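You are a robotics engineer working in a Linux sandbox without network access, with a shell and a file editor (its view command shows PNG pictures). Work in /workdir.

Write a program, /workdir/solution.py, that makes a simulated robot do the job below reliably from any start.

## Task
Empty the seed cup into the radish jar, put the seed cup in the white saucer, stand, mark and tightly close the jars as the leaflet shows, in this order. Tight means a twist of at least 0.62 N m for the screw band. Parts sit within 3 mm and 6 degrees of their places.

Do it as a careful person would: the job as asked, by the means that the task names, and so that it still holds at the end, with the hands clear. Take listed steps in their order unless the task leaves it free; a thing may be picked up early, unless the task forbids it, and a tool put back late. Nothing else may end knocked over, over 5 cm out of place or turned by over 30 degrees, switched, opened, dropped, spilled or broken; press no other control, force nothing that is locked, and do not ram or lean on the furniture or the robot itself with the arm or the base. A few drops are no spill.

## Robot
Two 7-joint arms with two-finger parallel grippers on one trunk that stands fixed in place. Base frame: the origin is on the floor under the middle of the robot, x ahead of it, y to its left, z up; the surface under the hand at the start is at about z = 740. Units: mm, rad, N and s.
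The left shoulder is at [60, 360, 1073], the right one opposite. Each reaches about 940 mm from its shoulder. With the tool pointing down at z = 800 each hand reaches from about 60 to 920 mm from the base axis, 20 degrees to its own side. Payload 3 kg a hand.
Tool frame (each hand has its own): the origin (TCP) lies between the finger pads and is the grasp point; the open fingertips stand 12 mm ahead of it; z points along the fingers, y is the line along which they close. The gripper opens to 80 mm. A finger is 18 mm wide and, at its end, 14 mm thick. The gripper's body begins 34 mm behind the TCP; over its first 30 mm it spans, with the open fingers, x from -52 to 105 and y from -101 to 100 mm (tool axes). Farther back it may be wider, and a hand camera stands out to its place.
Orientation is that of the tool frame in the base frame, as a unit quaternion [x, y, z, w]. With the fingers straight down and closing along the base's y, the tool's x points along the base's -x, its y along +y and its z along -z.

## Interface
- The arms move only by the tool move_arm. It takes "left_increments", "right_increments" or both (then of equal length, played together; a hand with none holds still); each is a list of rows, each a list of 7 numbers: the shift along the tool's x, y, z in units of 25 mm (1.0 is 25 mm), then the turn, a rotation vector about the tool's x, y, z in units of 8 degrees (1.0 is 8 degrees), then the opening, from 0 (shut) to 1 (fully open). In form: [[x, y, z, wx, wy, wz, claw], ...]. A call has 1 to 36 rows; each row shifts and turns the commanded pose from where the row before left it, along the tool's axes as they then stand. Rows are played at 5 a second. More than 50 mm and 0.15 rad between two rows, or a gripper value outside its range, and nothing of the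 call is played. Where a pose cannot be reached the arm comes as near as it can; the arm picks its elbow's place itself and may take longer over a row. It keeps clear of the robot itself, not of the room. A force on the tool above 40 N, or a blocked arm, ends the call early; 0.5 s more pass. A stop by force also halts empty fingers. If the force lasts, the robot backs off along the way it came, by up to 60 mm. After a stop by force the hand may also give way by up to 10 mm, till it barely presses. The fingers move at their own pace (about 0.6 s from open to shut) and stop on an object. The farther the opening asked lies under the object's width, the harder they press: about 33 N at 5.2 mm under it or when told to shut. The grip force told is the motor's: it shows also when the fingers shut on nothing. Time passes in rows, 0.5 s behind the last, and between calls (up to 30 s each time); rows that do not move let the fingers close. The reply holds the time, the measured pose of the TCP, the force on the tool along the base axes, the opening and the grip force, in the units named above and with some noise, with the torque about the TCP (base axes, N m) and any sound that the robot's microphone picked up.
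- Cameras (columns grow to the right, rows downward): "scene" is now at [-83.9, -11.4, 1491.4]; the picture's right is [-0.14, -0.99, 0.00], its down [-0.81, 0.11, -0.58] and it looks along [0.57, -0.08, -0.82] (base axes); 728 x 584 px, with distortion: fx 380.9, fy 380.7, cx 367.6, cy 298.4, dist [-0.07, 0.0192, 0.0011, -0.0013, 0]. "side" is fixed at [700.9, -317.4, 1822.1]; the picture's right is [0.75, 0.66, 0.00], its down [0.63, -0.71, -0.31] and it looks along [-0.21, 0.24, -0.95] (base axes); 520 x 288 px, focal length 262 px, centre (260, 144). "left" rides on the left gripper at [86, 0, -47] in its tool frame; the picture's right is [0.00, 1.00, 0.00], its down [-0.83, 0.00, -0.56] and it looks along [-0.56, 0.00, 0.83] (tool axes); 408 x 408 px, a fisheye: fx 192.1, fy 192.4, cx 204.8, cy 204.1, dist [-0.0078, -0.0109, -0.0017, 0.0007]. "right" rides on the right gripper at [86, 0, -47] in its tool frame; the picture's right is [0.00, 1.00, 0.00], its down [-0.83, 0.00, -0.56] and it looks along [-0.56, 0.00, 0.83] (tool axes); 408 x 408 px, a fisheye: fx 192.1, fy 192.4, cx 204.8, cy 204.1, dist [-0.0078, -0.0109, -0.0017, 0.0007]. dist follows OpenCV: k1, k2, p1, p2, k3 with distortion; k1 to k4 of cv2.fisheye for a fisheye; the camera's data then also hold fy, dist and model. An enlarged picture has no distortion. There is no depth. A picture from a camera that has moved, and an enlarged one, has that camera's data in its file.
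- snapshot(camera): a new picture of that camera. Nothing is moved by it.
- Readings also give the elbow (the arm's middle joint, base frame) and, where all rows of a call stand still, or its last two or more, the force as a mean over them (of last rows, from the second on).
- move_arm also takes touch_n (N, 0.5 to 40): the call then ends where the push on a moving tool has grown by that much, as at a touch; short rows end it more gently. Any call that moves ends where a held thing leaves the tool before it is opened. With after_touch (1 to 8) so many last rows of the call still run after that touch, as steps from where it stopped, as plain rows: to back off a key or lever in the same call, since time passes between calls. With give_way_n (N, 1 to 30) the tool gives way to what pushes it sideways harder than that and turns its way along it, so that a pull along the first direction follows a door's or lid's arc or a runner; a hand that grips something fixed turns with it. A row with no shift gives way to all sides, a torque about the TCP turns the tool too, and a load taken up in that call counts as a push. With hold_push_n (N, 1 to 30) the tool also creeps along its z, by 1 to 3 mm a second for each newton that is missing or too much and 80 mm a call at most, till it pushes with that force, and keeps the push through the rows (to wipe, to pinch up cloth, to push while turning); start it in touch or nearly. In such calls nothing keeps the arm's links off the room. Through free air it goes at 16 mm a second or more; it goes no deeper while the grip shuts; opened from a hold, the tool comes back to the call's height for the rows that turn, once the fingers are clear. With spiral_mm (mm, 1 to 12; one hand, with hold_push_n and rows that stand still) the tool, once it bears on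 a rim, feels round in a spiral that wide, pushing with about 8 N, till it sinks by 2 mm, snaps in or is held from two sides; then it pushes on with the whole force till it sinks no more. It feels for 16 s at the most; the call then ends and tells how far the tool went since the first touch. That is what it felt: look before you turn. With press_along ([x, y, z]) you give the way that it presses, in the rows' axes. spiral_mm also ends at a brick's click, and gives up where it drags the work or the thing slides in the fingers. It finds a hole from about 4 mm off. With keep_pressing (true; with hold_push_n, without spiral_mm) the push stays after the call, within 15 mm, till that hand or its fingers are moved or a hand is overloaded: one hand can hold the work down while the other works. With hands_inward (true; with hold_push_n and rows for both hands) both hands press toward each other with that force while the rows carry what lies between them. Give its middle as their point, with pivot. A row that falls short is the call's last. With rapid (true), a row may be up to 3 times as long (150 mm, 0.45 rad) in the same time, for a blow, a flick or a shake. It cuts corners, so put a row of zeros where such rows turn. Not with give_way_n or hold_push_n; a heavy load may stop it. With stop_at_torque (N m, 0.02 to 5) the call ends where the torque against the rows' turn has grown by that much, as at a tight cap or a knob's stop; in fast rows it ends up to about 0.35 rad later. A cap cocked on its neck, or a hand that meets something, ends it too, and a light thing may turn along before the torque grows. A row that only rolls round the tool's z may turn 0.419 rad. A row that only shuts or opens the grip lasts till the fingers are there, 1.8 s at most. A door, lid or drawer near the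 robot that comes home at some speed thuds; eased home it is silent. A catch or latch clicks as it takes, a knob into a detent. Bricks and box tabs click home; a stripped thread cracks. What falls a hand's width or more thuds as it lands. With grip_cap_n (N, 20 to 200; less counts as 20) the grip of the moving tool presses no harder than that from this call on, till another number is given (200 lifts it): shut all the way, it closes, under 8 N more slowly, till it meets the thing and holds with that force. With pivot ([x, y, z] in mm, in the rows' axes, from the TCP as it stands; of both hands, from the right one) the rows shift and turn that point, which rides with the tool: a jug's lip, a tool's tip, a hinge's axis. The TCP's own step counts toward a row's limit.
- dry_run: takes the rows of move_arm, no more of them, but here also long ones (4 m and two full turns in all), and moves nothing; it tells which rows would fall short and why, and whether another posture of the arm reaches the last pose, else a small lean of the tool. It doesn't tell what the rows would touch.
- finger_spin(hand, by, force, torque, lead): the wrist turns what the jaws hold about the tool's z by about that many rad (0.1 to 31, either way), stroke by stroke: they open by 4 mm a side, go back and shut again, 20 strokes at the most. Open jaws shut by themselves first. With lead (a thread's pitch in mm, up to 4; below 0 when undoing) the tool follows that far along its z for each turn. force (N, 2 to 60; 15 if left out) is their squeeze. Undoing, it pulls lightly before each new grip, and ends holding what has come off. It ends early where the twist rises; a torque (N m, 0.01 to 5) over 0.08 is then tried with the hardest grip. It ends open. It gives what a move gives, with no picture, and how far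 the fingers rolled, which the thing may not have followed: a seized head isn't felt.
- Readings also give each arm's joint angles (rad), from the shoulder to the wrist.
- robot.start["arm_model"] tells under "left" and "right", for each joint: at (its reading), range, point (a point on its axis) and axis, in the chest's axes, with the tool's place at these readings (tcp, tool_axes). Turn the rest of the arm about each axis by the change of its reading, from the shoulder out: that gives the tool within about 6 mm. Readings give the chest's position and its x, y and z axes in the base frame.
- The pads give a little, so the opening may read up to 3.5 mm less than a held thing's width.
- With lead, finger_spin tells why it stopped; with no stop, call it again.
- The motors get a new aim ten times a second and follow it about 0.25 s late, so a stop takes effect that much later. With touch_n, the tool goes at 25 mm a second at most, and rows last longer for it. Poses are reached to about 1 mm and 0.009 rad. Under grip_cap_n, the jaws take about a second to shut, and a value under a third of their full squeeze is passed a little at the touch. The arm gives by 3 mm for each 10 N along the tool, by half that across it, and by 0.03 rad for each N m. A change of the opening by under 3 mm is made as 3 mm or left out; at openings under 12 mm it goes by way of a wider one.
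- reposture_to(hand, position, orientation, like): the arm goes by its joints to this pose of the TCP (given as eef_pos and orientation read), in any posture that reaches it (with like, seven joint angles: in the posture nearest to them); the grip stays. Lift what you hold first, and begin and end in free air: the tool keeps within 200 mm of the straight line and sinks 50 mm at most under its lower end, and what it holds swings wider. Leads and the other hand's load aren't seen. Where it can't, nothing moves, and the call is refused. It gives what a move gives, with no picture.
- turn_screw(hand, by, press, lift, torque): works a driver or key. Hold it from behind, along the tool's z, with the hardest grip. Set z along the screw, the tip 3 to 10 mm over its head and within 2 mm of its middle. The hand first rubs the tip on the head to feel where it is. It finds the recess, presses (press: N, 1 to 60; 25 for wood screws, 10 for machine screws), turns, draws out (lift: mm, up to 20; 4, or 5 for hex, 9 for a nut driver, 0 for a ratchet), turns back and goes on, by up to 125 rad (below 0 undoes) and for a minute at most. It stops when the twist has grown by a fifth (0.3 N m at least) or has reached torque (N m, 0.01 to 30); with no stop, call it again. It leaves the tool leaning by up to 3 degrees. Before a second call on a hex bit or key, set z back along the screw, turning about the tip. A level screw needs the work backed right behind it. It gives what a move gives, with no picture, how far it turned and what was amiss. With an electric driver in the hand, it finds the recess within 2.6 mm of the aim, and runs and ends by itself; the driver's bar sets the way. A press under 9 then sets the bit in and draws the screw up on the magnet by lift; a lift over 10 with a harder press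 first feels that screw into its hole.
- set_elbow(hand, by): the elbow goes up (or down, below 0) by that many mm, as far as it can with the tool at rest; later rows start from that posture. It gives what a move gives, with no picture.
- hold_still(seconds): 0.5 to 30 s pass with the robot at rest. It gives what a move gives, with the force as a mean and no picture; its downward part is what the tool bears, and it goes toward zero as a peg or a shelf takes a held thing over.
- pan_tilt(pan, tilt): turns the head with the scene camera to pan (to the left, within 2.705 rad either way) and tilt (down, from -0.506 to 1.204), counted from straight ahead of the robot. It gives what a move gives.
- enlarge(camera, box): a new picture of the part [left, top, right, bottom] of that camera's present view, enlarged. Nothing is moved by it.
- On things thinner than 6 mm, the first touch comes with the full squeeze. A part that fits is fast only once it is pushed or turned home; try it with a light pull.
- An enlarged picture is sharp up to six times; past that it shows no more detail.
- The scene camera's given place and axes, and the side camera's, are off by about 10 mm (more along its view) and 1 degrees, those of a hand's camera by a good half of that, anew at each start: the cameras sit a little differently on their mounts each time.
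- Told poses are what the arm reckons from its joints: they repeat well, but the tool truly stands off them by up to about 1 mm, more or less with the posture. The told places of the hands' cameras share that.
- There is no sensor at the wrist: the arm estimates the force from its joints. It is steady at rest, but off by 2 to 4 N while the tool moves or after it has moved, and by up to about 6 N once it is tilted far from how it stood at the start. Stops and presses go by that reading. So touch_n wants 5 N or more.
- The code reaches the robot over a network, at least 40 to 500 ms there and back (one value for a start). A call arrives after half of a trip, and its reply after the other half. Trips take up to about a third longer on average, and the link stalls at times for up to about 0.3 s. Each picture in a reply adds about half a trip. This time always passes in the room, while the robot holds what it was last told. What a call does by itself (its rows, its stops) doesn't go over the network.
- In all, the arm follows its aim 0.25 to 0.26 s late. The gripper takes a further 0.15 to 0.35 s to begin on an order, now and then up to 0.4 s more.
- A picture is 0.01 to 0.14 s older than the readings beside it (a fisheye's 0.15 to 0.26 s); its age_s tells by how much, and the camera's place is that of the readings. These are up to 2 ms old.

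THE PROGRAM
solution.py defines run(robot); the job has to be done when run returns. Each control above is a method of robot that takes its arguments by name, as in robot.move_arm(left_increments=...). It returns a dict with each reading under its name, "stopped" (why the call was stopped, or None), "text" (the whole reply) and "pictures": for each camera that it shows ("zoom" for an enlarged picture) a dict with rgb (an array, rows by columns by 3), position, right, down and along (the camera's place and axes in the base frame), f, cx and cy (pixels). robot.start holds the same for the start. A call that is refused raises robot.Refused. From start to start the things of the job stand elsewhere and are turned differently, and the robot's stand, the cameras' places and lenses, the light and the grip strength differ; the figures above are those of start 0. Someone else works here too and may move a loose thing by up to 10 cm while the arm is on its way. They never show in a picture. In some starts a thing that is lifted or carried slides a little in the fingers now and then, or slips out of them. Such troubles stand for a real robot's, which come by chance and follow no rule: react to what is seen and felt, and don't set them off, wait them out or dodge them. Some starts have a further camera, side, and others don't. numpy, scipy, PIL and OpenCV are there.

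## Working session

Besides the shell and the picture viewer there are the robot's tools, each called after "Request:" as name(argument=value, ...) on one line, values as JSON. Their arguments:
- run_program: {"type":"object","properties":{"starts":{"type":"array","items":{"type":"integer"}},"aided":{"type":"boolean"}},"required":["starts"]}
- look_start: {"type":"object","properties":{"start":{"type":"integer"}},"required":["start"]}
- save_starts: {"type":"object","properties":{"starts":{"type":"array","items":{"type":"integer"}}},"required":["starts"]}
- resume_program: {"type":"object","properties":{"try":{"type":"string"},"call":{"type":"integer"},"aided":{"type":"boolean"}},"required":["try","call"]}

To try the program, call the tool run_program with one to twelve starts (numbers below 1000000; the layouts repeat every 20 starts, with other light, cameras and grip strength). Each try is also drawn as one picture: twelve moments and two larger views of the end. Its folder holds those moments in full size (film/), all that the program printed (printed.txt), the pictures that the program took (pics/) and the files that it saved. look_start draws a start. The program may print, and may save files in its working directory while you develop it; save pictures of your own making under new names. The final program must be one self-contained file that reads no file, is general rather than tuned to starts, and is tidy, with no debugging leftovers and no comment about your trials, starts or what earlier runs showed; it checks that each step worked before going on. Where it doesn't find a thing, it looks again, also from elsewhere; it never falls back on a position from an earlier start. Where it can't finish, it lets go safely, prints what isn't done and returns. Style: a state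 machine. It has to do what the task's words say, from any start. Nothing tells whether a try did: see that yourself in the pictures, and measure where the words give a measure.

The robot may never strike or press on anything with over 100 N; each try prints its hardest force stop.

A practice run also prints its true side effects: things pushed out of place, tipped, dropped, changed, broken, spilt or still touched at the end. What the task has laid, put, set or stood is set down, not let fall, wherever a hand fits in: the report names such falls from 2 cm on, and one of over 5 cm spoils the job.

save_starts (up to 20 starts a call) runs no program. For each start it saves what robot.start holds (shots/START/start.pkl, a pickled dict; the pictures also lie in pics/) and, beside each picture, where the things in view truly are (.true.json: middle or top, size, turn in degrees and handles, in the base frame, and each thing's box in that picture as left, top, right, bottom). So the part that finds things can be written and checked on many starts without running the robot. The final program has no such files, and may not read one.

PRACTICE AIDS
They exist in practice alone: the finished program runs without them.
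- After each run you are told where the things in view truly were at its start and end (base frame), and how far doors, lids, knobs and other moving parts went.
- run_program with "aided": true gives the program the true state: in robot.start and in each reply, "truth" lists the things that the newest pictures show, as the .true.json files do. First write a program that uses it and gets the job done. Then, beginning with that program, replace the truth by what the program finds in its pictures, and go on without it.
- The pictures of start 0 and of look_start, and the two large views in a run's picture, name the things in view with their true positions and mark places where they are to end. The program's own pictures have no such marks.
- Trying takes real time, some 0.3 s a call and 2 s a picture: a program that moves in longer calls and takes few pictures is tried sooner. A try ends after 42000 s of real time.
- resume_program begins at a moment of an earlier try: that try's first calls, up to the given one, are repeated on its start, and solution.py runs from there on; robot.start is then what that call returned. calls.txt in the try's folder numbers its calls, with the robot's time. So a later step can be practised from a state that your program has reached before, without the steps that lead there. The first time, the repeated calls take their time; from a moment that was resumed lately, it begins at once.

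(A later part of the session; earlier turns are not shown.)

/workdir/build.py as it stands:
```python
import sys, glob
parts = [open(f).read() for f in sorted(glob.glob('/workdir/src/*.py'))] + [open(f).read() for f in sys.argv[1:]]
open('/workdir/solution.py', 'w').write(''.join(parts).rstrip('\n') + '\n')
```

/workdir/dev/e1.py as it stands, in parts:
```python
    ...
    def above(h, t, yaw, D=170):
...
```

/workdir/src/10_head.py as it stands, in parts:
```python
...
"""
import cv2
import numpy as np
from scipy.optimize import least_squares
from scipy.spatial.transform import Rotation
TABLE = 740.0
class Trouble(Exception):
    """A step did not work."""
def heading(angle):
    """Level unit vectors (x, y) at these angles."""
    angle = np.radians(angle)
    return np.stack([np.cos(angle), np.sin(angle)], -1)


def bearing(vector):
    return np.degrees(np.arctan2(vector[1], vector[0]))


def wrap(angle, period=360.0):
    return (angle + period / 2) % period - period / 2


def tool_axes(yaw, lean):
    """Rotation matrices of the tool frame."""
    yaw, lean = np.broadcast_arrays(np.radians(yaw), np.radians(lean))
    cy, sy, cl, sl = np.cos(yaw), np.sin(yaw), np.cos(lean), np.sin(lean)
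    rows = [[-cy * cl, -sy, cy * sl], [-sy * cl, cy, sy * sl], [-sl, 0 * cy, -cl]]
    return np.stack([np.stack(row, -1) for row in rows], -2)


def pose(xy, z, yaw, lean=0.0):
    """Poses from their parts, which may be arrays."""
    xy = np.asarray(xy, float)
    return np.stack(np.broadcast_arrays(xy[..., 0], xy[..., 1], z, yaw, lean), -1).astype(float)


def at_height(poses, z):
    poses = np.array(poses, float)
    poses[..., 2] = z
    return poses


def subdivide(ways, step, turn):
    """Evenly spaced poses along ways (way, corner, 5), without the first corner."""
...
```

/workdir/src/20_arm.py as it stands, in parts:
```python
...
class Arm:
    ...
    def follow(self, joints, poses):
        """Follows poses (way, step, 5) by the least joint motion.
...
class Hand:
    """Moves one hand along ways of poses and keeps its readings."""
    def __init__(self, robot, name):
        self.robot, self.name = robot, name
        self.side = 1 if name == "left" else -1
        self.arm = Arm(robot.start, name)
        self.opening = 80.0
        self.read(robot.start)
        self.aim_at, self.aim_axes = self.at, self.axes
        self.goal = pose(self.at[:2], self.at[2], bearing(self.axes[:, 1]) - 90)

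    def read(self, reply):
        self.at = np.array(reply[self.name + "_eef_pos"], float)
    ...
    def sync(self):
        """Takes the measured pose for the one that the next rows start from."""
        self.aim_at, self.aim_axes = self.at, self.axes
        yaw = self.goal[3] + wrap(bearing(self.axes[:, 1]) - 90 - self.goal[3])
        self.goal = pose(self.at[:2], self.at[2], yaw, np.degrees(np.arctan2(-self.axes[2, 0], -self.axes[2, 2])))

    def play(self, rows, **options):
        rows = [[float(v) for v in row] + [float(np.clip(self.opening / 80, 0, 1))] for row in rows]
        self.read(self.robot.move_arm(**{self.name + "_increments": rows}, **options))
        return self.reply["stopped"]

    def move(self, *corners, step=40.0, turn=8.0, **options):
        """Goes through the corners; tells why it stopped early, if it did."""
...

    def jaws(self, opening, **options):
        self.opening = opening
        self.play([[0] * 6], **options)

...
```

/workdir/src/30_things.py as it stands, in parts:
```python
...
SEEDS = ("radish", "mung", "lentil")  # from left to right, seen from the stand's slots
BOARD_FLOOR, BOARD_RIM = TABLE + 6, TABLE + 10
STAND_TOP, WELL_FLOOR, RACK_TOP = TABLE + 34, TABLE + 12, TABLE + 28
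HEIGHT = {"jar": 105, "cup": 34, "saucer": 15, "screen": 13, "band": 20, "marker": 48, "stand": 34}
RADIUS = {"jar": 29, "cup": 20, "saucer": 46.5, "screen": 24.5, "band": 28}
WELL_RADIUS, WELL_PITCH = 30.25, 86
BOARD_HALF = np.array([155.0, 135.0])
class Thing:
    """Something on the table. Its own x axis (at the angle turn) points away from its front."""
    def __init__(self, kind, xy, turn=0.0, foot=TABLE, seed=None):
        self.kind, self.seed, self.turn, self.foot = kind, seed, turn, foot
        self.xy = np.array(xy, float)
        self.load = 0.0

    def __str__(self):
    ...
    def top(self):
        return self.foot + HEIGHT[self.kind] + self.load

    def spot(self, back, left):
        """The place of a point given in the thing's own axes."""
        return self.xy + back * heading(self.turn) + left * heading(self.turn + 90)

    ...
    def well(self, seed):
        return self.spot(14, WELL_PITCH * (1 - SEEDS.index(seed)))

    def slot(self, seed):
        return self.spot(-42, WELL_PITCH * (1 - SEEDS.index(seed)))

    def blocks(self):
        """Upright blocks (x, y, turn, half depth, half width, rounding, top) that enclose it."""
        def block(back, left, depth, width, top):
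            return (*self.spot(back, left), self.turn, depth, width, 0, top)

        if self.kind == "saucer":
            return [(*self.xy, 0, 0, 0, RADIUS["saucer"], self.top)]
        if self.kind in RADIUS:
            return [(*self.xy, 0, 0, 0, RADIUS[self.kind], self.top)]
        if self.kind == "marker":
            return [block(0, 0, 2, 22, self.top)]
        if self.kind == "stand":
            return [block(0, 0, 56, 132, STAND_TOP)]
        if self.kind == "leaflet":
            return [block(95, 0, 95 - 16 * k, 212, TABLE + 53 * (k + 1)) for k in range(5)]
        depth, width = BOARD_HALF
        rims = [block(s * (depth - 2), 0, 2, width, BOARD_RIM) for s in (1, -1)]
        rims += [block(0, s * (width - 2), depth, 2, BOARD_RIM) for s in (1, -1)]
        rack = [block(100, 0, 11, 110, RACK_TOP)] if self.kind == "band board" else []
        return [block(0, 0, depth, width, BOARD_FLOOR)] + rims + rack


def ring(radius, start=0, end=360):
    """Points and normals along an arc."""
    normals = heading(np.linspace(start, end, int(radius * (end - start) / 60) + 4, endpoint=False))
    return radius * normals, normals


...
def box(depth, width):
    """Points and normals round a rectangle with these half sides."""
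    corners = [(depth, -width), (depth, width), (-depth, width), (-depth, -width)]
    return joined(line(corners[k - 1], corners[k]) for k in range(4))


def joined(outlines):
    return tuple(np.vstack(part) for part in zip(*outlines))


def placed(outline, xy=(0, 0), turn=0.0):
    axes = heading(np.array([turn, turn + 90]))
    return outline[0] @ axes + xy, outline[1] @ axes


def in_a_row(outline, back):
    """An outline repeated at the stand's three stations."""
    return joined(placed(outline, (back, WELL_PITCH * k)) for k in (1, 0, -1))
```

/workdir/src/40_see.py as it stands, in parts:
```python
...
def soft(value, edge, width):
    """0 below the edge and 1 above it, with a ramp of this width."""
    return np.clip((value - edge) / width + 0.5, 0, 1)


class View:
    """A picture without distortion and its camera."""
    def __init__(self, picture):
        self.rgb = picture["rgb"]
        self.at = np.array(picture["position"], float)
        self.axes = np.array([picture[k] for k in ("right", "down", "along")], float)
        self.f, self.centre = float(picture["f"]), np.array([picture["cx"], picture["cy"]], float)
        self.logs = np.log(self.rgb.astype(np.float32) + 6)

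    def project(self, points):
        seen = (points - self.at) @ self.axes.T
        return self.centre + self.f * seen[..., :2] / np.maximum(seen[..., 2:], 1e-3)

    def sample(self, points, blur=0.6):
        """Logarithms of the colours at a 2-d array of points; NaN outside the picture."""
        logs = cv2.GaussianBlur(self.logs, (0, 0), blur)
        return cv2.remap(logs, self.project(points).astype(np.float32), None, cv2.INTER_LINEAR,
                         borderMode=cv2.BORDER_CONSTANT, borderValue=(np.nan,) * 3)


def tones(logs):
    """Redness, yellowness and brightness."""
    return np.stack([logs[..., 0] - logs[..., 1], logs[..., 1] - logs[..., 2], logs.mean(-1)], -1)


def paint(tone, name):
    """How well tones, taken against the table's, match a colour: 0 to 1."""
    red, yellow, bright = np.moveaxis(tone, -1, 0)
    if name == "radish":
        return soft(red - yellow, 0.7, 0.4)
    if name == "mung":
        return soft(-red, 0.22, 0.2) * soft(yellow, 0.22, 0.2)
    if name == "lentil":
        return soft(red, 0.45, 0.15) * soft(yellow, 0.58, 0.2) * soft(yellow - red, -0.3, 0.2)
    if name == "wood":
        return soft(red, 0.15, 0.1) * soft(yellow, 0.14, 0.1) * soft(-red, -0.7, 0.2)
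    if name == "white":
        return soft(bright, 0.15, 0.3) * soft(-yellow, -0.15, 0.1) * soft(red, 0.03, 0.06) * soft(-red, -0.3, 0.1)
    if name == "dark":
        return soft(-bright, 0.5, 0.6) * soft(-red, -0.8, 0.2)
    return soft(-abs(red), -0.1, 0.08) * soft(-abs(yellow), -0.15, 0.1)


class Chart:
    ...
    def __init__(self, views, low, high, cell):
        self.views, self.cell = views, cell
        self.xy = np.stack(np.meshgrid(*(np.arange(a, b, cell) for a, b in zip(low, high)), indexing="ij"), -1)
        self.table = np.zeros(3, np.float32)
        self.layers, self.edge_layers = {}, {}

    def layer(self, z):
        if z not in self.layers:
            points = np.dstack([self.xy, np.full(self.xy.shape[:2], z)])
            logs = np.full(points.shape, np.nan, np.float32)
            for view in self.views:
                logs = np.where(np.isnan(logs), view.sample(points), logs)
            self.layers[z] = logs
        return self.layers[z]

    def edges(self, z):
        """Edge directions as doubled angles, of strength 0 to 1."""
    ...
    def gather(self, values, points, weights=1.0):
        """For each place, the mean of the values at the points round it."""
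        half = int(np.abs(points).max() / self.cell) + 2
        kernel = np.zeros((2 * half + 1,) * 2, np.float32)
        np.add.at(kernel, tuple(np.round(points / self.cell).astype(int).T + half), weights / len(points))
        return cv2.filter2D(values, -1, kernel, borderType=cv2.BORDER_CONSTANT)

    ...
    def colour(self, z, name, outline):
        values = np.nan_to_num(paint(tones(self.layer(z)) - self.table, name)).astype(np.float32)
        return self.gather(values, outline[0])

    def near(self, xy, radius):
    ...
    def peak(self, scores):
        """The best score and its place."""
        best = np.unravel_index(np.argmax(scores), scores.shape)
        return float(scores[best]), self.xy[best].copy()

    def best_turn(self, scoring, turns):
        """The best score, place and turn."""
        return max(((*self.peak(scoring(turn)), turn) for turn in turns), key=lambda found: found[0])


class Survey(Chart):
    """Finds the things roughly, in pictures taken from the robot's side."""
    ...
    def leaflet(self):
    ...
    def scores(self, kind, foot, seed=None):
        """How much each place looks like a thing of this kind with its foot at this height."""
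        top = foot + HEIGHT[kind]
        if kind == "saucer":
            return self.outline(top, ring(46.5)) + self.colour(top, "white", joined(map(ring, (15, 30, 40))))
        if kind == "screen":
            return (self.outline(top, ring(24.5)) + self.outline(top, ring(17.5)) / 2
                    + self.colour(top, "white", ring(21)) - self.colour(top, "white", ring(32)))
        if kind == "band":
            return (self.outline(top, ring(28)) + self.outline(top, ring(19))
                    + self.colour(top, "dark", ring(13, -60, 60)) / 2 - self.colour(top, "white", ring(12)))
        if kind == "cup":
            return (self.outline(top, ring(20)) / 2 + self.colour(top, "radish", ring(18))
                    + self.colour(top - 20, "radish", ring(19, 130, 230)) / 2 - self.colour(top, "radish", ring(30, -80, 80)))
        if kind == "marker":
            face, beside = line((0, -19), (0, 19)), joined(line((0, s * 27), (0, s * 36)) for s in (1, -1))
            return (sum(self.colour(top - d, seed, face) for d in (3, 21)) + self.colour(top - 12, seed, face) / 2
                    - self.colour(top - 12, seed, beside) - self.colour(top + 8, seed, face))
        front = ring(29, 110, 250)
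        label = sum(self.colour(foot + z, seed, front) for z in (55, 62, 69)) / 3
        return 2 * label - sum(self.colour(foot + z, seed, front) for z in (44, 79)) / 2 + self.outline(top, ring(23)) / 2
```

View /workdir/pics/m.png

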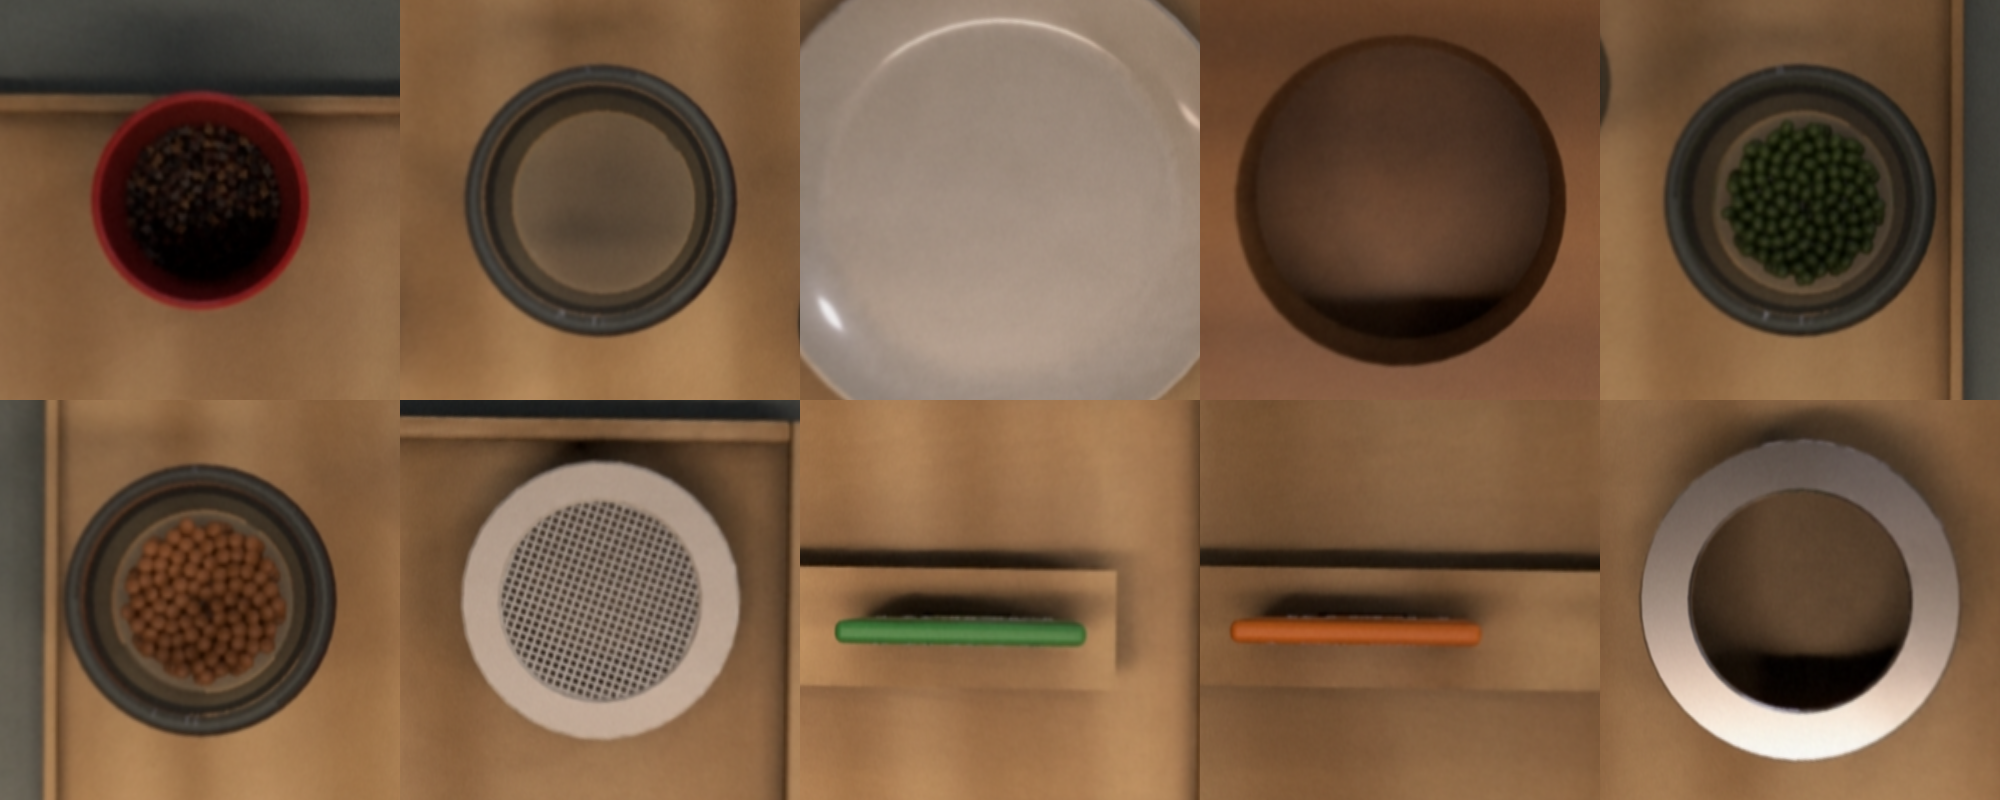

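```bash
cd /workdir && python3 - <<'E'
s = open('src/40_see.py').read()
s = s.replace('''        values = np.nan_to_num(paint(tones(self.layer(z)) - self.table, name)).astype(np.float32)
        return self.gather(values, outline[0])
''', '''        if (z, name) not in self.paints:
            values = np.nan_to_num(paint(tones(self.layer(z)) - self.table, name)).astype(np.float32)
            if name in SEEDS:  # fill in the lettering
                values = cv2.morphologyEx(values, cv2.MORPH_CLOSE, np.ones((5, 5), np.uint8))
            self.paints[z, name] = values
        return self.gather(self.paints[z, name], outline[0])
''').replace('self.layers, self.edge_layers = {}, {}', 'self.layers, self.edge_layers, self.paints = {}, {}, {}')
s = s.replace('soft(red, 0.45, 0.15) * soft(yellow, 0.58, 0.2) * soft(yellow - red, -0.3, 0.2)', 'soft(red, 0.4, 0.15) * soft(red + yellow, 0.98, 0.25) * soft(yellow - red, -0.22, 0.2)')
s = s.replace('''            return (self.outline(top, ring(24.5)) + self.outline(top, ring(17.5)) / 2
                    + self.colour(top, "white", ring(21)) - self.colour(top, "white", ring(32)))''',
'''            return (self.outline(top, ring(24.5)) + self.outline(top, ring(17.9)) / 2
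                    + self.colour(top, "white", ring(21)) - self.colour(top, "white", ring(32))
                    - 2 * self.colour(top, "dark", ring(13)))''')
s = s.replace('''        self.logs = np.log(self.rgb.astype(np.float32) + 6)
''', '''        self.logs = cv2.GaussianBlur(np.log(self.rgb.astype(np.float32) + 6), (0, 0), 0.6)

    def corrected(self, mount):
        """The same view from a camera that is shifted (mm) and turned (degrees) on its mount."""
        view = copy.copy(self)
        view.at = self.at + mount[:3] @ self.axes
        view.axes = Rotation.from_rotvec(mount[3:], degrees=True).as_matrix() @ self.axes
        return view
''').replace('''    def sample(self, points, blur=0.6):
        """Logarithms of the colours at a 2-d array of points; NaN outside the picture."""
        logs = cv2.GaussianBlur(self.logs, (0, 0), blur)
        return cv2.remap(logs, ''', '''    def meet(self, pixels, z):
        """Where the rays through these pixels meet a level plane."""
        rays = (pixels - self.centre) / self.f @ self.axes[:2] + self.axes[2]
        return self.at[:2] + rays[..., :2] * (z - self.at[2]) / rays[..., 2:]

    def sample(self, points):
        """Logarithms of the colours at a 2-d array of points; NaN outside the picture."""
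        return cv2.remap(self.logs, ''')
s = s.replace('''        self.rgb = picture["rgb"]
''', '').replace('np.log(self.rgb.astype', 'np.log(picture["rgb"].astype')
s = s.replace('''            points = np.dstack([self.xy, np.full(self.xy.shape[:2], z)])
''', '''            points = lifted(self.xy, z)
''')
s += '''
class Closeup(Chart):
    """Measures one outline exactly, in a picture taken from straight above it."""

    def __init__(self, view, xy, span):
        super().__init__([view], xy - span, xy + span, 0.4)
        self.middle = xy

    def fit(self, z, outline, turn, within):
        """Score, place, turn and scale of the outline, which lies near the middle."""
        def scoring(scale):
            scores = self.outline(z, placed((scale * outline[0], outline[1]), turn=turn or 0.0))
            return np.where(self.near(self.middle, within), scores, -1)

        _, xy, scale = self.best_turn(scoring, np.arange(0.94, 1.07, 0.02))
        fields = [cv2.GaussianBlur(field, (0, 0), 0.8) for field in self.edges(z)]

        def misfit(guess):
            points, normals = placed((guess[2] * outline[0], outline[1]), guess[:2], 0.0 if turn is None else guess[3])
            cells = ((points - self.xy[0, 0]) / self.cell).T
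            along, across = (map_coordinates(field, cells, order=1) for field in fields)
            return -np.mean(along * (normals[:, 0] ** 2 - normals[:, 1] ** 2) + across * 2 * normals.prod(1))

        first = np.array([*xy, scale, turn or 0.0])
        simplex = np.vstack([first, first + np.diag([0.4, 0.4, 0.01, 1.5])])
        best = minimize(misfit, first, method="Nelder-Mead", options={"initial_simplex": simplex, "xatol": 0.01})
        return -best.fun, best.x[:2], turn and best.x[3], best.x[2]

'''
open('src/40_see.py','w').write(s)
s = open('src/10_head.py').read()
s = s.replace('import cv2\n', 'import copy\nfrom functools import partial\n\nimport cv2\n').replace('from scipy.optimize import least_squares', 'from scipy.ndimage import map_coordinates\nfrom scipy.optimize import least_squares, minimize')
s = s.replace('''def at_height(''', '''def lifted(xy, z):
    return pose(xy, z, 0)[..., :3]


def at_height(''')
open('src/10_head.py','w').write(s)
s = open('src/30_things.py').read()
s = s.replace('''        if self.kind == "saucer":
            return [(*self.xy, 0, 0, 0, RADIUS["saucer"], self.top)]
''', '').replace("        self.load = 0.0\n", "        self.built_in = False\n").replace(" + self.load", "")
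open('src/30_things.py','w').write(s)
s = open('src/20_arm.py').read()
s = s.replace('''        self.opening = 80.0
''', '''        self.opening = 80.0
        self.held, self.hang = None, 0.0
        self.mount = np.zeros(6)
        self.home = pose((500, 400 * self.side), 1120, -60 * self.side)
        self.yaws = -60 * self.side + np.arange(-210.0, 211, 15)
''')
s = s[:s.index('    def jaws(')] + '''    def go(self, *corners, **options):
        """Goes through the corners, where nothing should be in the way."""
        stopped = self.move(*corners, **options)
        if stopped:
            raise Trouble(f"the {self.name} hand was {stopped}")

    def roll(self, angle, rate=20.0, **options):
        """Turns about the fingers' axis, clockwise as seen from behind them."""
        count = int(np.ceil(abs(angle) / rate))
        self.aim_axes = self.aim_axes @ Rotation.from_euler("z", angle, degrees=True).as_matrix()
        self.goal = self.goal - [0, 0, 0, angle, 0]
        stopped = self.play([[0, 0, 0, 0, 0, angle / count / 8]] * count, **options)
        if stopped or "hold_push_n" in options:
            self.sync()
        return stopped

    def rest(self, rows=3):
        self.play([[0] * 6] * rows)

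    def jaws(self, opening, **options):
        self.opening = opening
        self.play([[0] * 6], **options)

    def trim(self, goal):
        """Goes to a pose in free air and corrects it by its measured error."""
        self.go(goal, step=20)
        for gain in (0.8, 0.5):
            wanted = tool_axes(goal[3], goal[4])
            shift = goal[:3] - self.at
            twist = Rotation.from_matrix(self.axes.T @ wanted).as_rotvec(degrees=True)
            if np.linalg.norm(shift) < 0.4 and np.linalg.norm(twist) < 0.3:
                break
            self.play([[*(gain * wanted.T @ shift / 25), *(gain * twist / 8)]])

'''
open('src/20_arm.py','w').write(s)
E
cat > src/50_plan.py <<'E'

# ---------------------------------------------------------------- ways that touch nothing

CARRY = 905.0  # height of the TCP at which the fingers clear everything but the leaflet
SURROUNDINGS = [(700, y, 0, 400, 200, 0, TABLE + 60) for y in (-780, 780)] + [(700, 0, 0, 900, 900, 0, TABLE)]


def lattice(xs, ys, zs):
    return np.stack(np.meshgrid(xs, ys, zs), -1).reshape(-1, 3)


def hand_shape(opening):
    """Points on the hand, in the tool frame."""
    across = np.linspace(-102, 102, 15)
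    parts = [lattice([0], across, [-34]), lattice([-52, -40], [-25, 0, 25], [-44, -63, -82]),
             lattice([68, 87, 106], [-14, 0, 14], [-32, -50, -68]), lattice([45, 70], [0], [-90])]
    parts += [lattice([-x, x], across, [z]) for x, z in ((19, -34), (23, -58), (28, -84), (32, -110))]
    parts += [lifted(r * heading(np.arange(0, 360, 24)), z) for r, z in ((45, -110), (88, -130), (88, -165))]
    for side in (1, -1):
        parts.append(lattice([-9, 0, 9], side * (opening / 2 + np.array([0, 7, 14])), [12, 0]))
        parts.append(lattice([-11, 11], side * (opening / 2 + np.array([10, 27])), [-16, -28]))
    return np.vstack(parts)


def room(points, blocks):
    """Distance of points from the blocks. Heights are known better and count threefold."""
    least = np.full(points.shape[:-1], np.inf, np.float32)
    x, y, z = np.moveaxis(points.astype(np.float32), -1, 0)
    for bx, by, turn, depth, width, rounding, top in blocks:
        near = 3 * (z - top) < 60
        (c, s), dx, dy = heading(turn), x[near] - bx, y[near] - by
        aside = np.hypot(np.maximum(abs(c * dx + s * dy) - depth, 0), np.maximum(abs(c * dy - s * dx) - width, 0))
        least[near] = np.minimum(least[near], np.maximum(aside - rounding, 3 * (z[near] - top)))
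    return np.minimum(least, 60)


def hand_room(poses, shape, blocks):
    points = np.einsum("...ij,pj->...pi", tool_axes(poses[..., 3], poses[..., 4]), shape)
    return room(points + poses[..., None, :3], blocks).min(-1)


def routes(start, *goals, height=CARRY):
    """Ways from a pose up, across and down to the first goals, and on through the others."""
    goals = np.broadcast_arrays(*(np.atleast_2d(goal) for goal in goals))
    starts = np.broadcast_to(start, goals[0].shape)
    over = [at_height(end, np.maximum(end[:, 2], height)) for end in (starts, goals[0])]
    return np.stack([starts, *over, *goals], 1)


def rank_ways(arm, joints, ways, costs, shape, blocks, margin=5.0):
    """The ways that the arm can follow without touching anything, with their last joints, best first."""
    costs = costs + np.abs(np.diff(ways[..., 3:], axis=1)).sum((1, 2)) / 150
    stretch = arm.stretch(ways).max(1)
    clear = hand_room(ways[:, 3:], shape, blocks).min(1)
    costs = costs + np.maximum(stretch - 670, 0) / 15 + np.maximum(24 - clear, 0) / 5
    order = [k for k in np.argsort(costs) if stretch[k] < 708 and clear[k] > margin]
    for first in range(0, len(order), 16):
        batch = np.array(order[first:first + 16])
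        poses = subdivide(ways[batch], 25, 8)
        track, links, miss = arm.follow(joints, poses)
        spare = np.minimum(track - arm.limits[:, 0], arm.limits[:, 1] - track).min((1, 2))
        jump = np.abs(np.diff(track, axis=1)).max((1, 2))
        forearm = links[:, :, :1] + np.linspace(0, 0.6, 4)[:, None] * np.diff(links, axis=2)
        forearm = forearm[..., None, :] + 60 * np.vstack([np.eye(3), -np.eye(3)])
        away = np.linalg.norm(poses[..., :3] - ways[batch, :1, :3], axis=2) > 60
        clear = np.where(away, hand_room(poses, shape, blocks), 60).min(1)
        good = (spare > 0.1) & (jump < 0.6) & (miss.max(1) < 3) & (clear > margin)
        good &= room(forearm, blocks).min((1, 2, 3)) > 10
        total = costs[batch] + 5 * np.maximum(0.4 - spare, 0) + 6 * np.maximum(jump - 0.2, 0)
        for k in np.argsort(total):
            if good[k]:
                yield ways[batch[k]], track[k, -1]

E
cat > src/60_scene.py <<'E'

# ---------------------------------------------------------------- what stands where

LOOK = 195.0  # height of a hand's camera over what it measures
CAMERA = np.array([86.0, 0.0, -47.0])
TOP_VIEW = {"jar": joined(map(ring, (24.9, 24.9, 20.9))), "cup": joined(map(ring, (20, 18.3))),
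            "saucer": ring(46.6), "screen": ring(24.5), "band": joined(map(ring, (28, 19.65))),
            "well": ring(WELL_RADIUS), "marker": box(2, 21.8), "slot": box(2.5, 8.5)}
LEAST_SCORE = {"jar": 0.7, "cup": 1.1, "saucer": 1.3, "screen": 1.5, "band": 1.5, "marker": 1.3}


class Scene:
    """Keeps track of the things, by the head's camera and by the hands' cameras."""

    def __init__(self, robot):
        self.robot = robot
        self.head = None
        self.pairs = []
        self.boards, self.leaflet, self.stand = {}, None, None
        self.saucer, self.cup = Thing("saucer", (0, 0)), Thing("cup", (0, 0))
        self.jars, self.markers, self.screens, self.bands = (
            {seed: Thing(kind, (0, 0), seed=seed if kind in ("jar", "marker") else None) for seed in SEEDS}
            for kind in ("jar", "marker", "screen", "band"))
        self.known = []

    def blocks(self, *without):
        return SURROUNDINGS + [block for thing in self.known if thing not in without for block in thing.blocks()]

    def ground(self, xy):
        """The height on which a thing at this place stands."""
        on_board = any((abs(board.own(xy)) < BOARD_HALF).all() for board in self.boards.values())
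        return BOARD_FLOOR if on_board else TABLE

    def head_views(self):
        if self.head is None:
            self.robot.pan_tilt(pan=0.0, tilt=0.8)
            self.head = self.robot.snapshot(camera="scene")["pictures"]["scene"]
        whole, views = View(self.head), []
        for side in (1, -1):
            corners = np.array([(x, side * y, z) for y in (-40, 570) for x, z in ((390, TABLE), (990, TABLE), (880, 870))])
            pixels = whole.project(corners)
            frame = np.clip([pixels.min(0), pixels.max(0)], 0, self.head["rgb"].shape[1::-1])
            reply = self.robot.enlarge(camera="scene", box=[int(v) for v in frame.ravel()])
            views.append(View(reply["pictures"]["zoom"]))
        return views

    def hand_view(self, hand, xy, z, span):
        """An enlarged picture of a level square round a place."""
        lens = self.robot.start["pictures"][hand.name]
        axes = np.array([[0, 1, 0], [-0.827, 0, -0.563], [-0.563, 0, 0.827]]) @ hand.axes.T
        seen = (lifted(xy + span * heading(np.arange(0, 360, 30)), z) - hand.at - hand.axes @ CAMERA) @ axes.T
        aside = np.linalg.norm(seen[:, :2], axis=1, keepdims=True)
        pixels = [lens["cx"], lens["cy"]] + lens["f"] * np.arctan2(aside, seen[:, 2:]) * seen[:, :2] / aside
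        frame = np.clip([pixels.min(0), pixels.max(0)], 0, lens["rgb"].shape[1::-1])
        reply = self.robot.enlarge(camera=hand.name, box=[int(v) for v in frame.ravel()])
        return View(reply["pictures"]["zoom"]).corrected(hand.mount)

    def bias(self, xy):
        """The head camera's error at a place, and how unsure that is, from what the hands have measured."""
        def kernel(a, b):
            return 15.0 ** 2 + 0.015 ** 2 * (a - [650, 0]) @ (b - [650, 0]).T

        xy = np.atleast_2d(xy)
        if not self.pairs:
            return np.zeros(2), 16.0
        seen, true = np.array(self.pairs).transpose(1, 0, 2)
        weights = np.linalg.solve(kernel(seen, seen) + 2.5 ** 2 * np.eye(len(seen)), kernel(seen, xy))[:, 0]
        return weights @ (true - seen), float(np.sqrt(kernel(xy, xy)[0, 0] - weights @ kernel(seen, xy)[:, 0]))

    def note(self, thing, seen, turn, by_head):
        """Takes over a surveyed place, unless a hand's camera has told it better."""
        xy = seen + self.bias(seen)[0] if by_head else seen
        if thing not in self.known:
            self.known.append(thing)
        elif thing.measured and np.linalg.norm(xy - thing.xy) < 9 and abs(wrap(turn - thing.turn)) < 5:
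            return
        thing.xy, thing.turn, thing.seen, thing.measured = xy, turn, seen if by_head else None, False

    def correct(self, thing, xy):
        """Takes over a measured place, and tells whether the thing was where it was thought to be."""
        doubt = 0.0 if thing.seen is None else self.bias(thing.seen)[1]
        expected = np.linalg.norm(xy - thing.xy) < 8 + 2.5 * doubt
        if expected and thing.seen is not None:
            self.pairs.append((thing.seen, xy))
        thing.xy, thing.seen, thing.measured = xy, None, True
        for other in self.known:
            if other.seen is not None:
                other.xy = other.seen + self.bias(other.seen)[0]
        return expected

    def survey(self, views, held=(), by_head=True):
        """Finds all that is loose, and gives what it has not found."""
        chart, missing = Survey(views), []

        def fixture(thing, found, least):
            score, xy, turn = found
            if score > least:
                self.note(thing, xy, float(turn), by_head)
            elif by_head:
                missing.append(thing)

        if not self.boards:
            self.boards = {1: Thing("jar board", (0, 0)), -1: Thing("band board", (0, 0))}
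            self.leaflet, self.stand = Thing("leaflet", (0, 0)), Thing("stand", (0, 0))
        for side, board in self.boards.items():
            fixture(board, chart.board(side), 1.0)
        fixture(self.leaflet, chart.leaflet(), 0.7)
        if self.stand not in held and not any(jar.built_in for jar in self.jars.values()):
            fixture(self.stand, chart.stand(), 1.0)

        rack = self.boards[-1]
        offset = self.bias(rack.xy)[0] if by_head else np.zeros(2)
        own = (chart.xy + offset - rack.xy) @ heading(np.array([rack.turn, rack.turn + 90])).T
        on_rack = (abs(own - [100, 0]) < [25, 110]).all(-1)
        on_board = (abs(own) < BOARD_HALF).all(-1)
        board = self.boards[1]
        offset = self.bias(board.xy)[0] if by_head else np.zeros(2)
        on_board |= (abs((chart.xy + offset - board.xy) @ heading(np.array([board.turn, board.turn + 90])).T) < BOARD_HALF).all(-1)
        sheet = self.leaflet
        free = ((chart.xy - sheet.xy) @ heading(sheet.turn) < 0) | (abs(chart.xy[..., 1] - sheet.xy[1]) > 260)
        free &= abs(chart.xy[..., 1]) < 570
        taken = np.zeros(free.shape, bool)
        for thing in [self.saucer, self.cup, *self.jars.values(), *self.markers.values(),
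                      *self.screens.values(), *self.bands.values()]:
            if thing.built_in or thing in held:
                continue
            if thing.kind == "marker":
                scores = np.where(on_rack, chart.scores("marker", BOARD_FLOOR, thing.seed), 0)
            else:
                scores = np.where(on_board, *(chart.scores(thing.kind, foot, thing.seed) for foot in (BOARD_FLOOR, TABLE)))
                scores = np.where(free & ~taken & (thing.kind in ("screen", "band") or chart.xy[..., 1] > -150), scores, 0)
            score, xy = chart.peak(scores)
            if score < LEAST_SCORE[thing.kind]:
                missing.append(thing)
                continue
            self.note(thing, xy, rack.turn if thing.kind == "marker" else 0.0, by_head)
            thing.foot, thing.score = self.ground(thing.xy), score
            taken |= chart.near(xy, 38)
        return missing

E
python3 - <<'E'
s = open('/workdir/src/30_things.py').read()
s = s.replace("        self.built_in = False\n", "        self.seen, self.measured, self.built_in = None, False, False\n")
open('/workdir/src/30_things.py','w').write(s)
E
cat > src/70_job.py <<'E'

# ---------------------------------------------------------------- the job

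# For each kind: the TCP's height over its foot, the gap when it is held, the opening round it, the grip's limit.
GRIP = {"cup": (24, 38.5, 54, 20), "jar": (98, 48.8, 66, 200), "stand": (27, 26.5, 42, 200),
        "screen": (18.5, 47.5, 62, 20), "band": (18, 55.5, 69, 200), "marker": (40, 44, 58, 20)}
CUP_LEAN, MARKER_LEAN = -50.0, 32.0
SAUCER_FLOOR = 4.0
JAR_TOP = WELL_FLOOR + HEIGHT["jar"]
BAND_LOOSE, BAND_HOME = JAR_TOP - 5, JAR_TOP - 11  # the band's foot
STATION = pose((530, 0), 1085, 135)  # where one hand holds a jar's band while the other holds its body
TIGHT, AIM_TIGHT = 0.62, 0.9  # N m
TRIES = 4


class Job:
    """A state machine: each state does one step and checks it; after trouble it looks round and tries again."""

    def __init__(self, robot):
        self.robot = robot
        self.left, self.right = Hand(robot, "left"), Hand(robot, "right")
        self.scene = Scene(robot)
        self.states = [("find the things", self.look_round),
                       ("set up the left camera", partial(self.calibrate, self.left)),
                       ("empty the seed cup into the radish jar", self.empty_cup),
                       ("put the seed cup in the saucer", self.set_cup),
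                       ("set up the right camera", partial(self.calibrate, self.right)),
                       ("bring the stand within reach", self.ready_stand)]
        for name, action in (("stand the {} jar", self.stand_jar), ("put a screen on the {} jar", self.fit_screen),
                             ("put a band on the {} jar", self.fit_band), ("start the {} jar's band", self.run_down_band),
                             ("mark the {} jar", self.mark_jar), ("tighten the {} jar", self.tighten)):
            self.states += [(name.format(seed), partial(action, seed)) for seed in SEEDS]
        self.states.append(("take the hands away", self.park_both))

    def run(self):
        state, failures = 0, 0
        while state < len(self.states):
            name, action = self.states[state]
            try:
                if failures:
                    self.recover()
                action()
                state, failures = state + 1, 0
            except (Trouble, self.robot.Refused) as trouble:
                print(f"Trying to {name}: {trouble}")
                failures += 1
                if failures == TRIES:
                    self.give_up()
                    print("Not done: " + "; ".join(name for name, _ in self.states[state:]))
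                    return
        print("Done.")

    # ------------------------------------------------------------ moving about

    def options(self, hand, *goals, cost=0.0, without=(), opening=None, after=None, height=None, margin=5.0):
        """Ways to some of the goals, best first; after = (way, joints) plans on from another way's end."""
        start, joints = (after[0][-1], after[1]) if after else (hand.goal, hand.joints)
        ways = routes(start, *goals, height=height or CARRY + max(hand.hang - 12, 0))
        shape = hand_shape(opening or (hand.gap if hand.held else hand.opening))
        return rank_ways(hand.arm, joints, ways, cost, shape, self.scene.blocks(hand.held, *without), margin)

    def plan(self, hand, what, *goals, **options):
        for way, _ in self.options(hand, *goals, **options):
            return way
        raise Trouble(f"the {hand.name} hand has no free way to {what}")

    def travel(self, hand, corners):
        other = self.right if hand is self.left else self.left
        if other.goal[1] * other.side < 300:
            self.park(other)
        hand.go(*corners, **({"step": 30, "turn": 7} if hand.held else {"step": 48, "turn": 8.3}))

    def park(self, hand):
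        if np.abs(hand.goal - hand.home).max() > 1:
            hand.go(*routes(hand.goal, hand.home, height=1000)[0, 1:], step=30 if hand.held else 48, turn=8.3)
        if not hand.held and abs(hand.joints[0] - hand.joints[2]) > 0.6:
            orientation = Rotation.from_matrix(tool_axes(*hand.home[3:])).as_quat()
            hand.read(self.robot.reposture_to(hand=hand.name, position=hand.home[:3].tolist(), orientation=orientation.tolist(),
                                              like=[0, -0.36, 0, 2.32, 0, 1.18, -np.radians(hand.home[3]) - 2.1 * (hand.side > 0)]))
            hand.sync()

    def park_both(self):
        for hand in sorted((self.left, self.right), key=lambda hand: -hand.goal[2]):
            self.park(hand)

    # ------------------------------------------------------------ looking

    def look_round(self):
        self.park_both()
        held = [hand.held for hand in (self.left, self.right)]
        missing = self.scene.survey(self.scene.head_views(), held)
        if missing:
            raise Trouble("not in sight: " + ", ".join(map(str, missing)))

    def hover(self, hand, xy, z, yaws, prefer=None):
        """Takes the hand's camera straight over a place."""
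        height = max(z + LOOK + CAMERA[2], CARRY + max(hand.hang - 12, 0))
        axes = tool_axes(yaws, 0)
        goals = pose(xy - (axes @ self.lens(hand, height - z))[:, :2], height, yaws)
        cost = 0.0 if prefer is None else abs(yaws - prefer) / 60
        self.travel(hand, self.plan(hand, "a view", goals, cost=cost)[1:])
        hand.rest(2)

    @staticmethod
    def lens(hand, height):
        axes = np.array([[0, 1, 0], [-0.827, 0, -0.563], [-0.563, 0, 0.827]])
        return CAMERA + hand.mount[:3] @ axes

    def measure(self, hand, kind, xy, z, turn=None, prefer=None, within=20.0):
        """Place, turn and height of an outline that should be near a place, as seen from straight above."""
        outline = TOP_VIEW[kind]
        size = np.abs(outline[0]).max()
        for _ in range(3):
            self.hover(hand, xy, z, hand.yaws, prefer)
            view = self.scene.hand_view(hand, xy, z, size + within + 4)
            score, xy, turn, scale = Closeup(view, xy, size + within + 4).fit(z, outline, turn, within)
            height = view.at[2] - (view.at[2] - z) / scale
            if score < 0.3:
                break
            if np.linalg.norm(xy - view.at[:2]) < 4:
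                return xy, turn, height
            within, prefer = 8.0, hand.goal[3]
        raise Trouble(f"no {kind} is seen where it was")

    def locate(self, hand, thing, prefer=None):
        doubt = 0.0 if thing.seen is None else self.scene.bias(thing.seen)[1]
        turn = thing.turn + 1e-6 if thing.kind == "marker" else None
        xy, turn, height = self.measure(hand, thing.kind, thing.xy, thing.top, turn, prefer, 15 + 2 * doubt)
        thing.turn = turn or 0.0
        if not self.scene.correct(thing, xy):
            raise Trouble(f"the {thing} has moved")
        return height

    def calibrate(self, hand):
        """Finds how the hand's camera sits on its mount, from views of one round thing."""
        things = [self.scene.saucer] if hand is self.left else list(self.scene.bands.values())
        thing = min(things, key=lambda thing: np.linalg.norm(thing.xy - hand.home[:2]))
        hand.mount, sights, z = np.zeros(6), [], thing.top
        outline, xy, within = TOP_VIEW[thing.kind], thing.xy, 15 + 2 * self.scene.bias(thing.xy)[1]
        radius = np.abs(outline[0]).max()
        for yaw, rise in ((-30, 100), (-30, 0), (150, 0), (150, 100)):
            yaw *= -hand.side
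            goal = pose(xy + CAMERA[0] * heading(yaw), CARRY + 5 + rise, yaw)
            self.travel(hand, self.plan(hand, "a view", goal)[1:])
            hand.rest(2)
            view = self.scene.hand_view(hand, xy, z, radius + within + 4)
            score, found, _, scale = Closeup(view, xy, radius + within + 4).fit(z, outline, None, within)
            if score < 0.3:
                raise Trouble(f"the {thing} is not seen where it was")
            sights.append((view, view.project(lifted(found + scale * radius * heading(np.arange(0, 360, 90)), z))))
            if len(sights) == 1:
                xy, within = found, 30.0

        def errors(guess):
            misses = []
            for view, pixels in sights:
                points = view.corrected(guess[:6]).meet(pixels, z)
                middle = points.mean(0)
                misses += [*(middle - guess[6:]) / 0.3, (np.linalg.norm(points - middle, axis=1).mean() - radius) / 0.1]
            return np.array([*misses, *guess[:3] / 5, *guess[3:6] / 0.6])

        solution = least_squares(errors, [0, 0, 0, 0, 0, 0, *xy])
        if np.abs(solution.fun[:-6]).max() > 5:
            raise Trouble(f"the views of the {thing} disagree")
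        hand.mount = solution.x[:6]
        if not self.scene.correct(thing, solution.x[6:]):
            raise Trouble(f"the {thing} has moved")

    def locate_stand(self, hand):
        stand = self.scene.stand
        doubt = 0.0 if stand.seen is None else self.scene.bias(stand.seen)[1]
        self.hover(hand, stand.xy, STAND_TOP + 100, hand.yaws)
        view = self.scene.hand_view(hand, stand.xy, STAND_TOP, 150)
        chart = Closeup(view, stand.xy, 170, 0.8)
        shape = joined([in_a_row(ring(WELL_RADIUS), 14), in_a_row(TOP_VIEW["slot"], -42)])
        score, xy, turn, _ = chart.fit(STAND_TOP, shape, stand.turn + 1e-6, 15 + 2 * doubt)
        if score < 0.25:
            raise Trouble("the stand is not seen where it was")
        stand.turn = turn
        if not self.scene.correct(stand, xy):
            raise Trouble("the stand has moved")

    # ------------------------------------------------------------ taking and putting

    def check_hold(self, hand, width):
        if abs(hand.gap - width) > 3:
            raise Trouble(f"the {hand.name} fingers are {hand.gap:.0f} mm apart, not on the {hand.held}")

    def take(self, hand, thing, way, grip):
        """Follows a way down to a thing, grips it and lifts it a little."""
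        hang, width, hand.opening, limit = grip
        self.travel(hand, way[1:-1])
        hand.trim(way[-2])
        if hand.move(way[-1], step=5, touch_n=8):
            raise Trouble(f"something is in the way of the fingers at the {thing}")
        hand.jaws(0, grip_cap_n=limit)
        hand.rest(2)
        hand.held, hand.hang, hand.width = thing, hang, width
        self.check_hold(hand, width)
        hand.go(at_height(way[-1], way[-1][2] + 15), step=5)
        self.check_hold(hand, width)

    def grasps(self, hand, thing, yaws, lean=0.0, xy=None, grip=None, **options):
        hang, _, opening, _ = grip or GRIP[thing.kind]
        goals = pose(thing.xy if xy is None else xy, thing.foot + hang, yaws, lean)
        others = [thing] + options.pop("without", [])
        return self.options(hand, at_height(goals, thing.top + 22), goals, without=others, opening=opening, **options)

    def fetch(self, hand, thing, yaws, lean=0.0, cost=0.0):
        """Measures a thing's place and takes it, unless the hand has it already."""
        if hand.held is thing:
            return
        for measured in (False, True):
            turn = thing.turn if thing.kind == "marker" else 0.0
            way, _ = next(self.grasps(hand, thing, yaws + turn, lean, cost=cost), (None, None))
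            if way is None:
                raise Trouble(f"the {hand.name} hand has no room at the {thing}")
            if not measured:
                self.locate(hand, thing, way[-1, 3])
        self.take(hand, thing, way, GRIP[thing.kind])

    def put(self, hand, way, slack=3.0, feel=True):
        """Follows a way and lowers the load till it rests at the way's end."""
        seat = way[-1]
        self.travel(hand, way[1:-1])
        hand.trim(way[-2])
        self.check_hold(hand, hand.width)
        hand.move(at_height(seat, seat[2] - 4), step=2, touch_n=7)
        if feel and hand.at[2] > seat[2] + slack:
            down = hand.axes.T @ [0, 0, -1]
            hand.play([[0] * 6] * 2, hold_push_n=9, spiral_mm=5, press_along=down.tolist())
            hand.sync()
        if hand.at[2] > seat[2] + slack:
            raise Trouble(f"the {hand.held} stops {hand.at[2] - seat[2]:.0f} mm over its seat")

    def let_go(self, hand, xy, foot, spare=12.0):
        """Opens the fingers and draws them up from the load, which now rests at this place."""
        thing = hand.held
        hand.jaws(hand.width + spare)
        hand.held, hand.hang = None, 0.0
        thing.xy, thing.foot, thing.seen, thing.measured = np.array(xy), foot, None, True
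        hand.go(at_height(hand.goal, hand.goal[2] + 30), step=15)

    def seats(self, hand, xy, foot, depth, yaws, lean=0.0, hang=None, **options):
        """Ways that put the load's foot down at a place, into a seat of this depth."""
        goals = pose(xy, foot + (hang or hand.hang), yaws, lean)
        return self.options(hand, at_height(goals, goals[..., 2] + depth + 5), goals, **options)

    def deliver(self, hand, xy, foot, depth, yaws, lean=0.0, spare=12.0, **options):
        way, _ = next(self.seats(hand, xy, foot, depth, yaws, lean, opening=hand.width + spare, **options), (None, None))
        if way is None:
            raise Trouble(f"the {hand.name} hand has no room to put the {hand.held} down")
        self.put(hand, way)
        self.let_go(hand, xy, foot, spare)

    # ------------------------------------------------------------ the seed cup

    def pours(self, hand, **options):
        """Ways that tip the cup over the radish jar, with its lip close over the mouth."""
        jar, goals = self.scene.jars["radish"], []
        for tip, over, before in ((0, 46, 12), (30, 30, 11), (60, 15, 10), (80, 8, 9), (105, 7, 7), (130, 6, 5)):
            lip = 20 * heading(-tip) + (HEIGHT["cup"] - GRIP["cup"][0]) * heading(90 - tip)
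            goals.append(pose(jar.xy + (before + lip[0]) * heading(hand.yaws), jar.top + over - lip[1], hand.yaws, CUP_LEAN + tip))
        return self.options(hand, *goals, without=[jar], opening=GRIP["cup"][1], height=CARRY + 15, **options)

    def empty_cup(self):
        hand, scene = self.left, self.scene
        cup, jar = scene.cup, scene.jars["radish"]
        if hand.held is not cup:
            self.locate(hand, jar)
            self.locate(hand, cup)
            for pick in self.grasps(hand, cup, hand.yaws, CUP_LEAN):
                if next(self.pours(hand, after=pick), None):
                    break
            else:
                raise Trouble("there is no room to take the cup for pouring")
            self.take(hand, cup, pick[0], GRIP["cup"])
        way, _ = next(self.pours(hand), (None, None))
        if way is None:
            raise Trouble("there is no room to pour")
        hand.go(*way[1:4], step=20, turn=5)
        self.check_hold(hand, hand.width)
        hand.go(*way[4:6], turn=4)
        hand.go(*way[6:], turn=1.5)
        hand.rest(8)
        self.scene.hand_view(hand, hand.at[:2], hand.at[2], 35)
        hand.go(*way[-2:1:-1], turn=7)

    def set_cup(self):
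        hand, saucer, cup = self.left, self.scene.saucer, self.scene.cup
        self.deliver(hand, saucer.xy, saucer.foot + SAUCER_FLOOR, 2, hand.yaws, CUP_LEAN, spare=9, without=[saucer])
        cup.built_in = True

    # ------------------------------------------------------------ the stand and the jars

    def workable(self, stand):
        """Whether both hands can work at all the wells and slots of a stand in this place."""
        wells = np.array([stand.well(seed) for seed in SEEDS])
        slots = pose([stand.slot(seed) for seed in SEEDS], STAND_TOP + 18, wrap(stand.turn - 60) + 60, MARKER_LEAN)
        if max(*(hand.arm.stretch(pose(wells, JAR_TOP, 0)).max() for hand in (self.left, self.right)),
               self.right.arm.stretch(slots).max()) > 680:
            return False
        blocks = self.scene.blocks(self.scene.stand, *self.scene.jars.values())
        shape = hand_shape(60)
        spins = pose(wells[:, None], JAR_TOP - 8, np.arange(0, 360, 30))
        if min(hand_room(spins, shape, blocks).min(), hand_room(slots, shape, blocks).min()) < 12:
            return False
        ways = routes(self.right.home, slots)
        return len(list(rank_ways(self.right.arm, REST_JOINTS, ways, 0.0, shape, blocks))) == len(SEEDS)

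    def stand_places(self):
        """Free places for the stand at which it can be worked on, the nearest first."""
        scene, stand = self.scene, self.scene.stand
        spots = lattice(np.arange(520, 760, 15.0), np.arange(-90, 106, 15.0), np.arange(-90, 91, 15.0))
        cost = np.linalg.norm(spots[:, :2] - stand.xy, axis=1) / 60 + abs(wrap(spots[:, 2] - stand.turn)) / 60 + abs(spots[:, 2]) / 40
        front = min(board.xy[0] for board in scene.boards.values()) - BOARD_HALF[0]
        blocks = scene.blocks(stand)
        for x, y, turn in spots[np.argsort(cost)]:
            edge = placed(box(56, 132), (x, y), turn)[0][::8]
            if edge[:, 0].min() > front and room(lifted(np.vstack([edge, edge / 2 + (x / 2, y / 2)]), TABLE + 1), blocks[:2] + blocks[3:]).min() > 14:
                place = Thing("stand", (x, y), turn)
                if self.workable(place):
                    yield place

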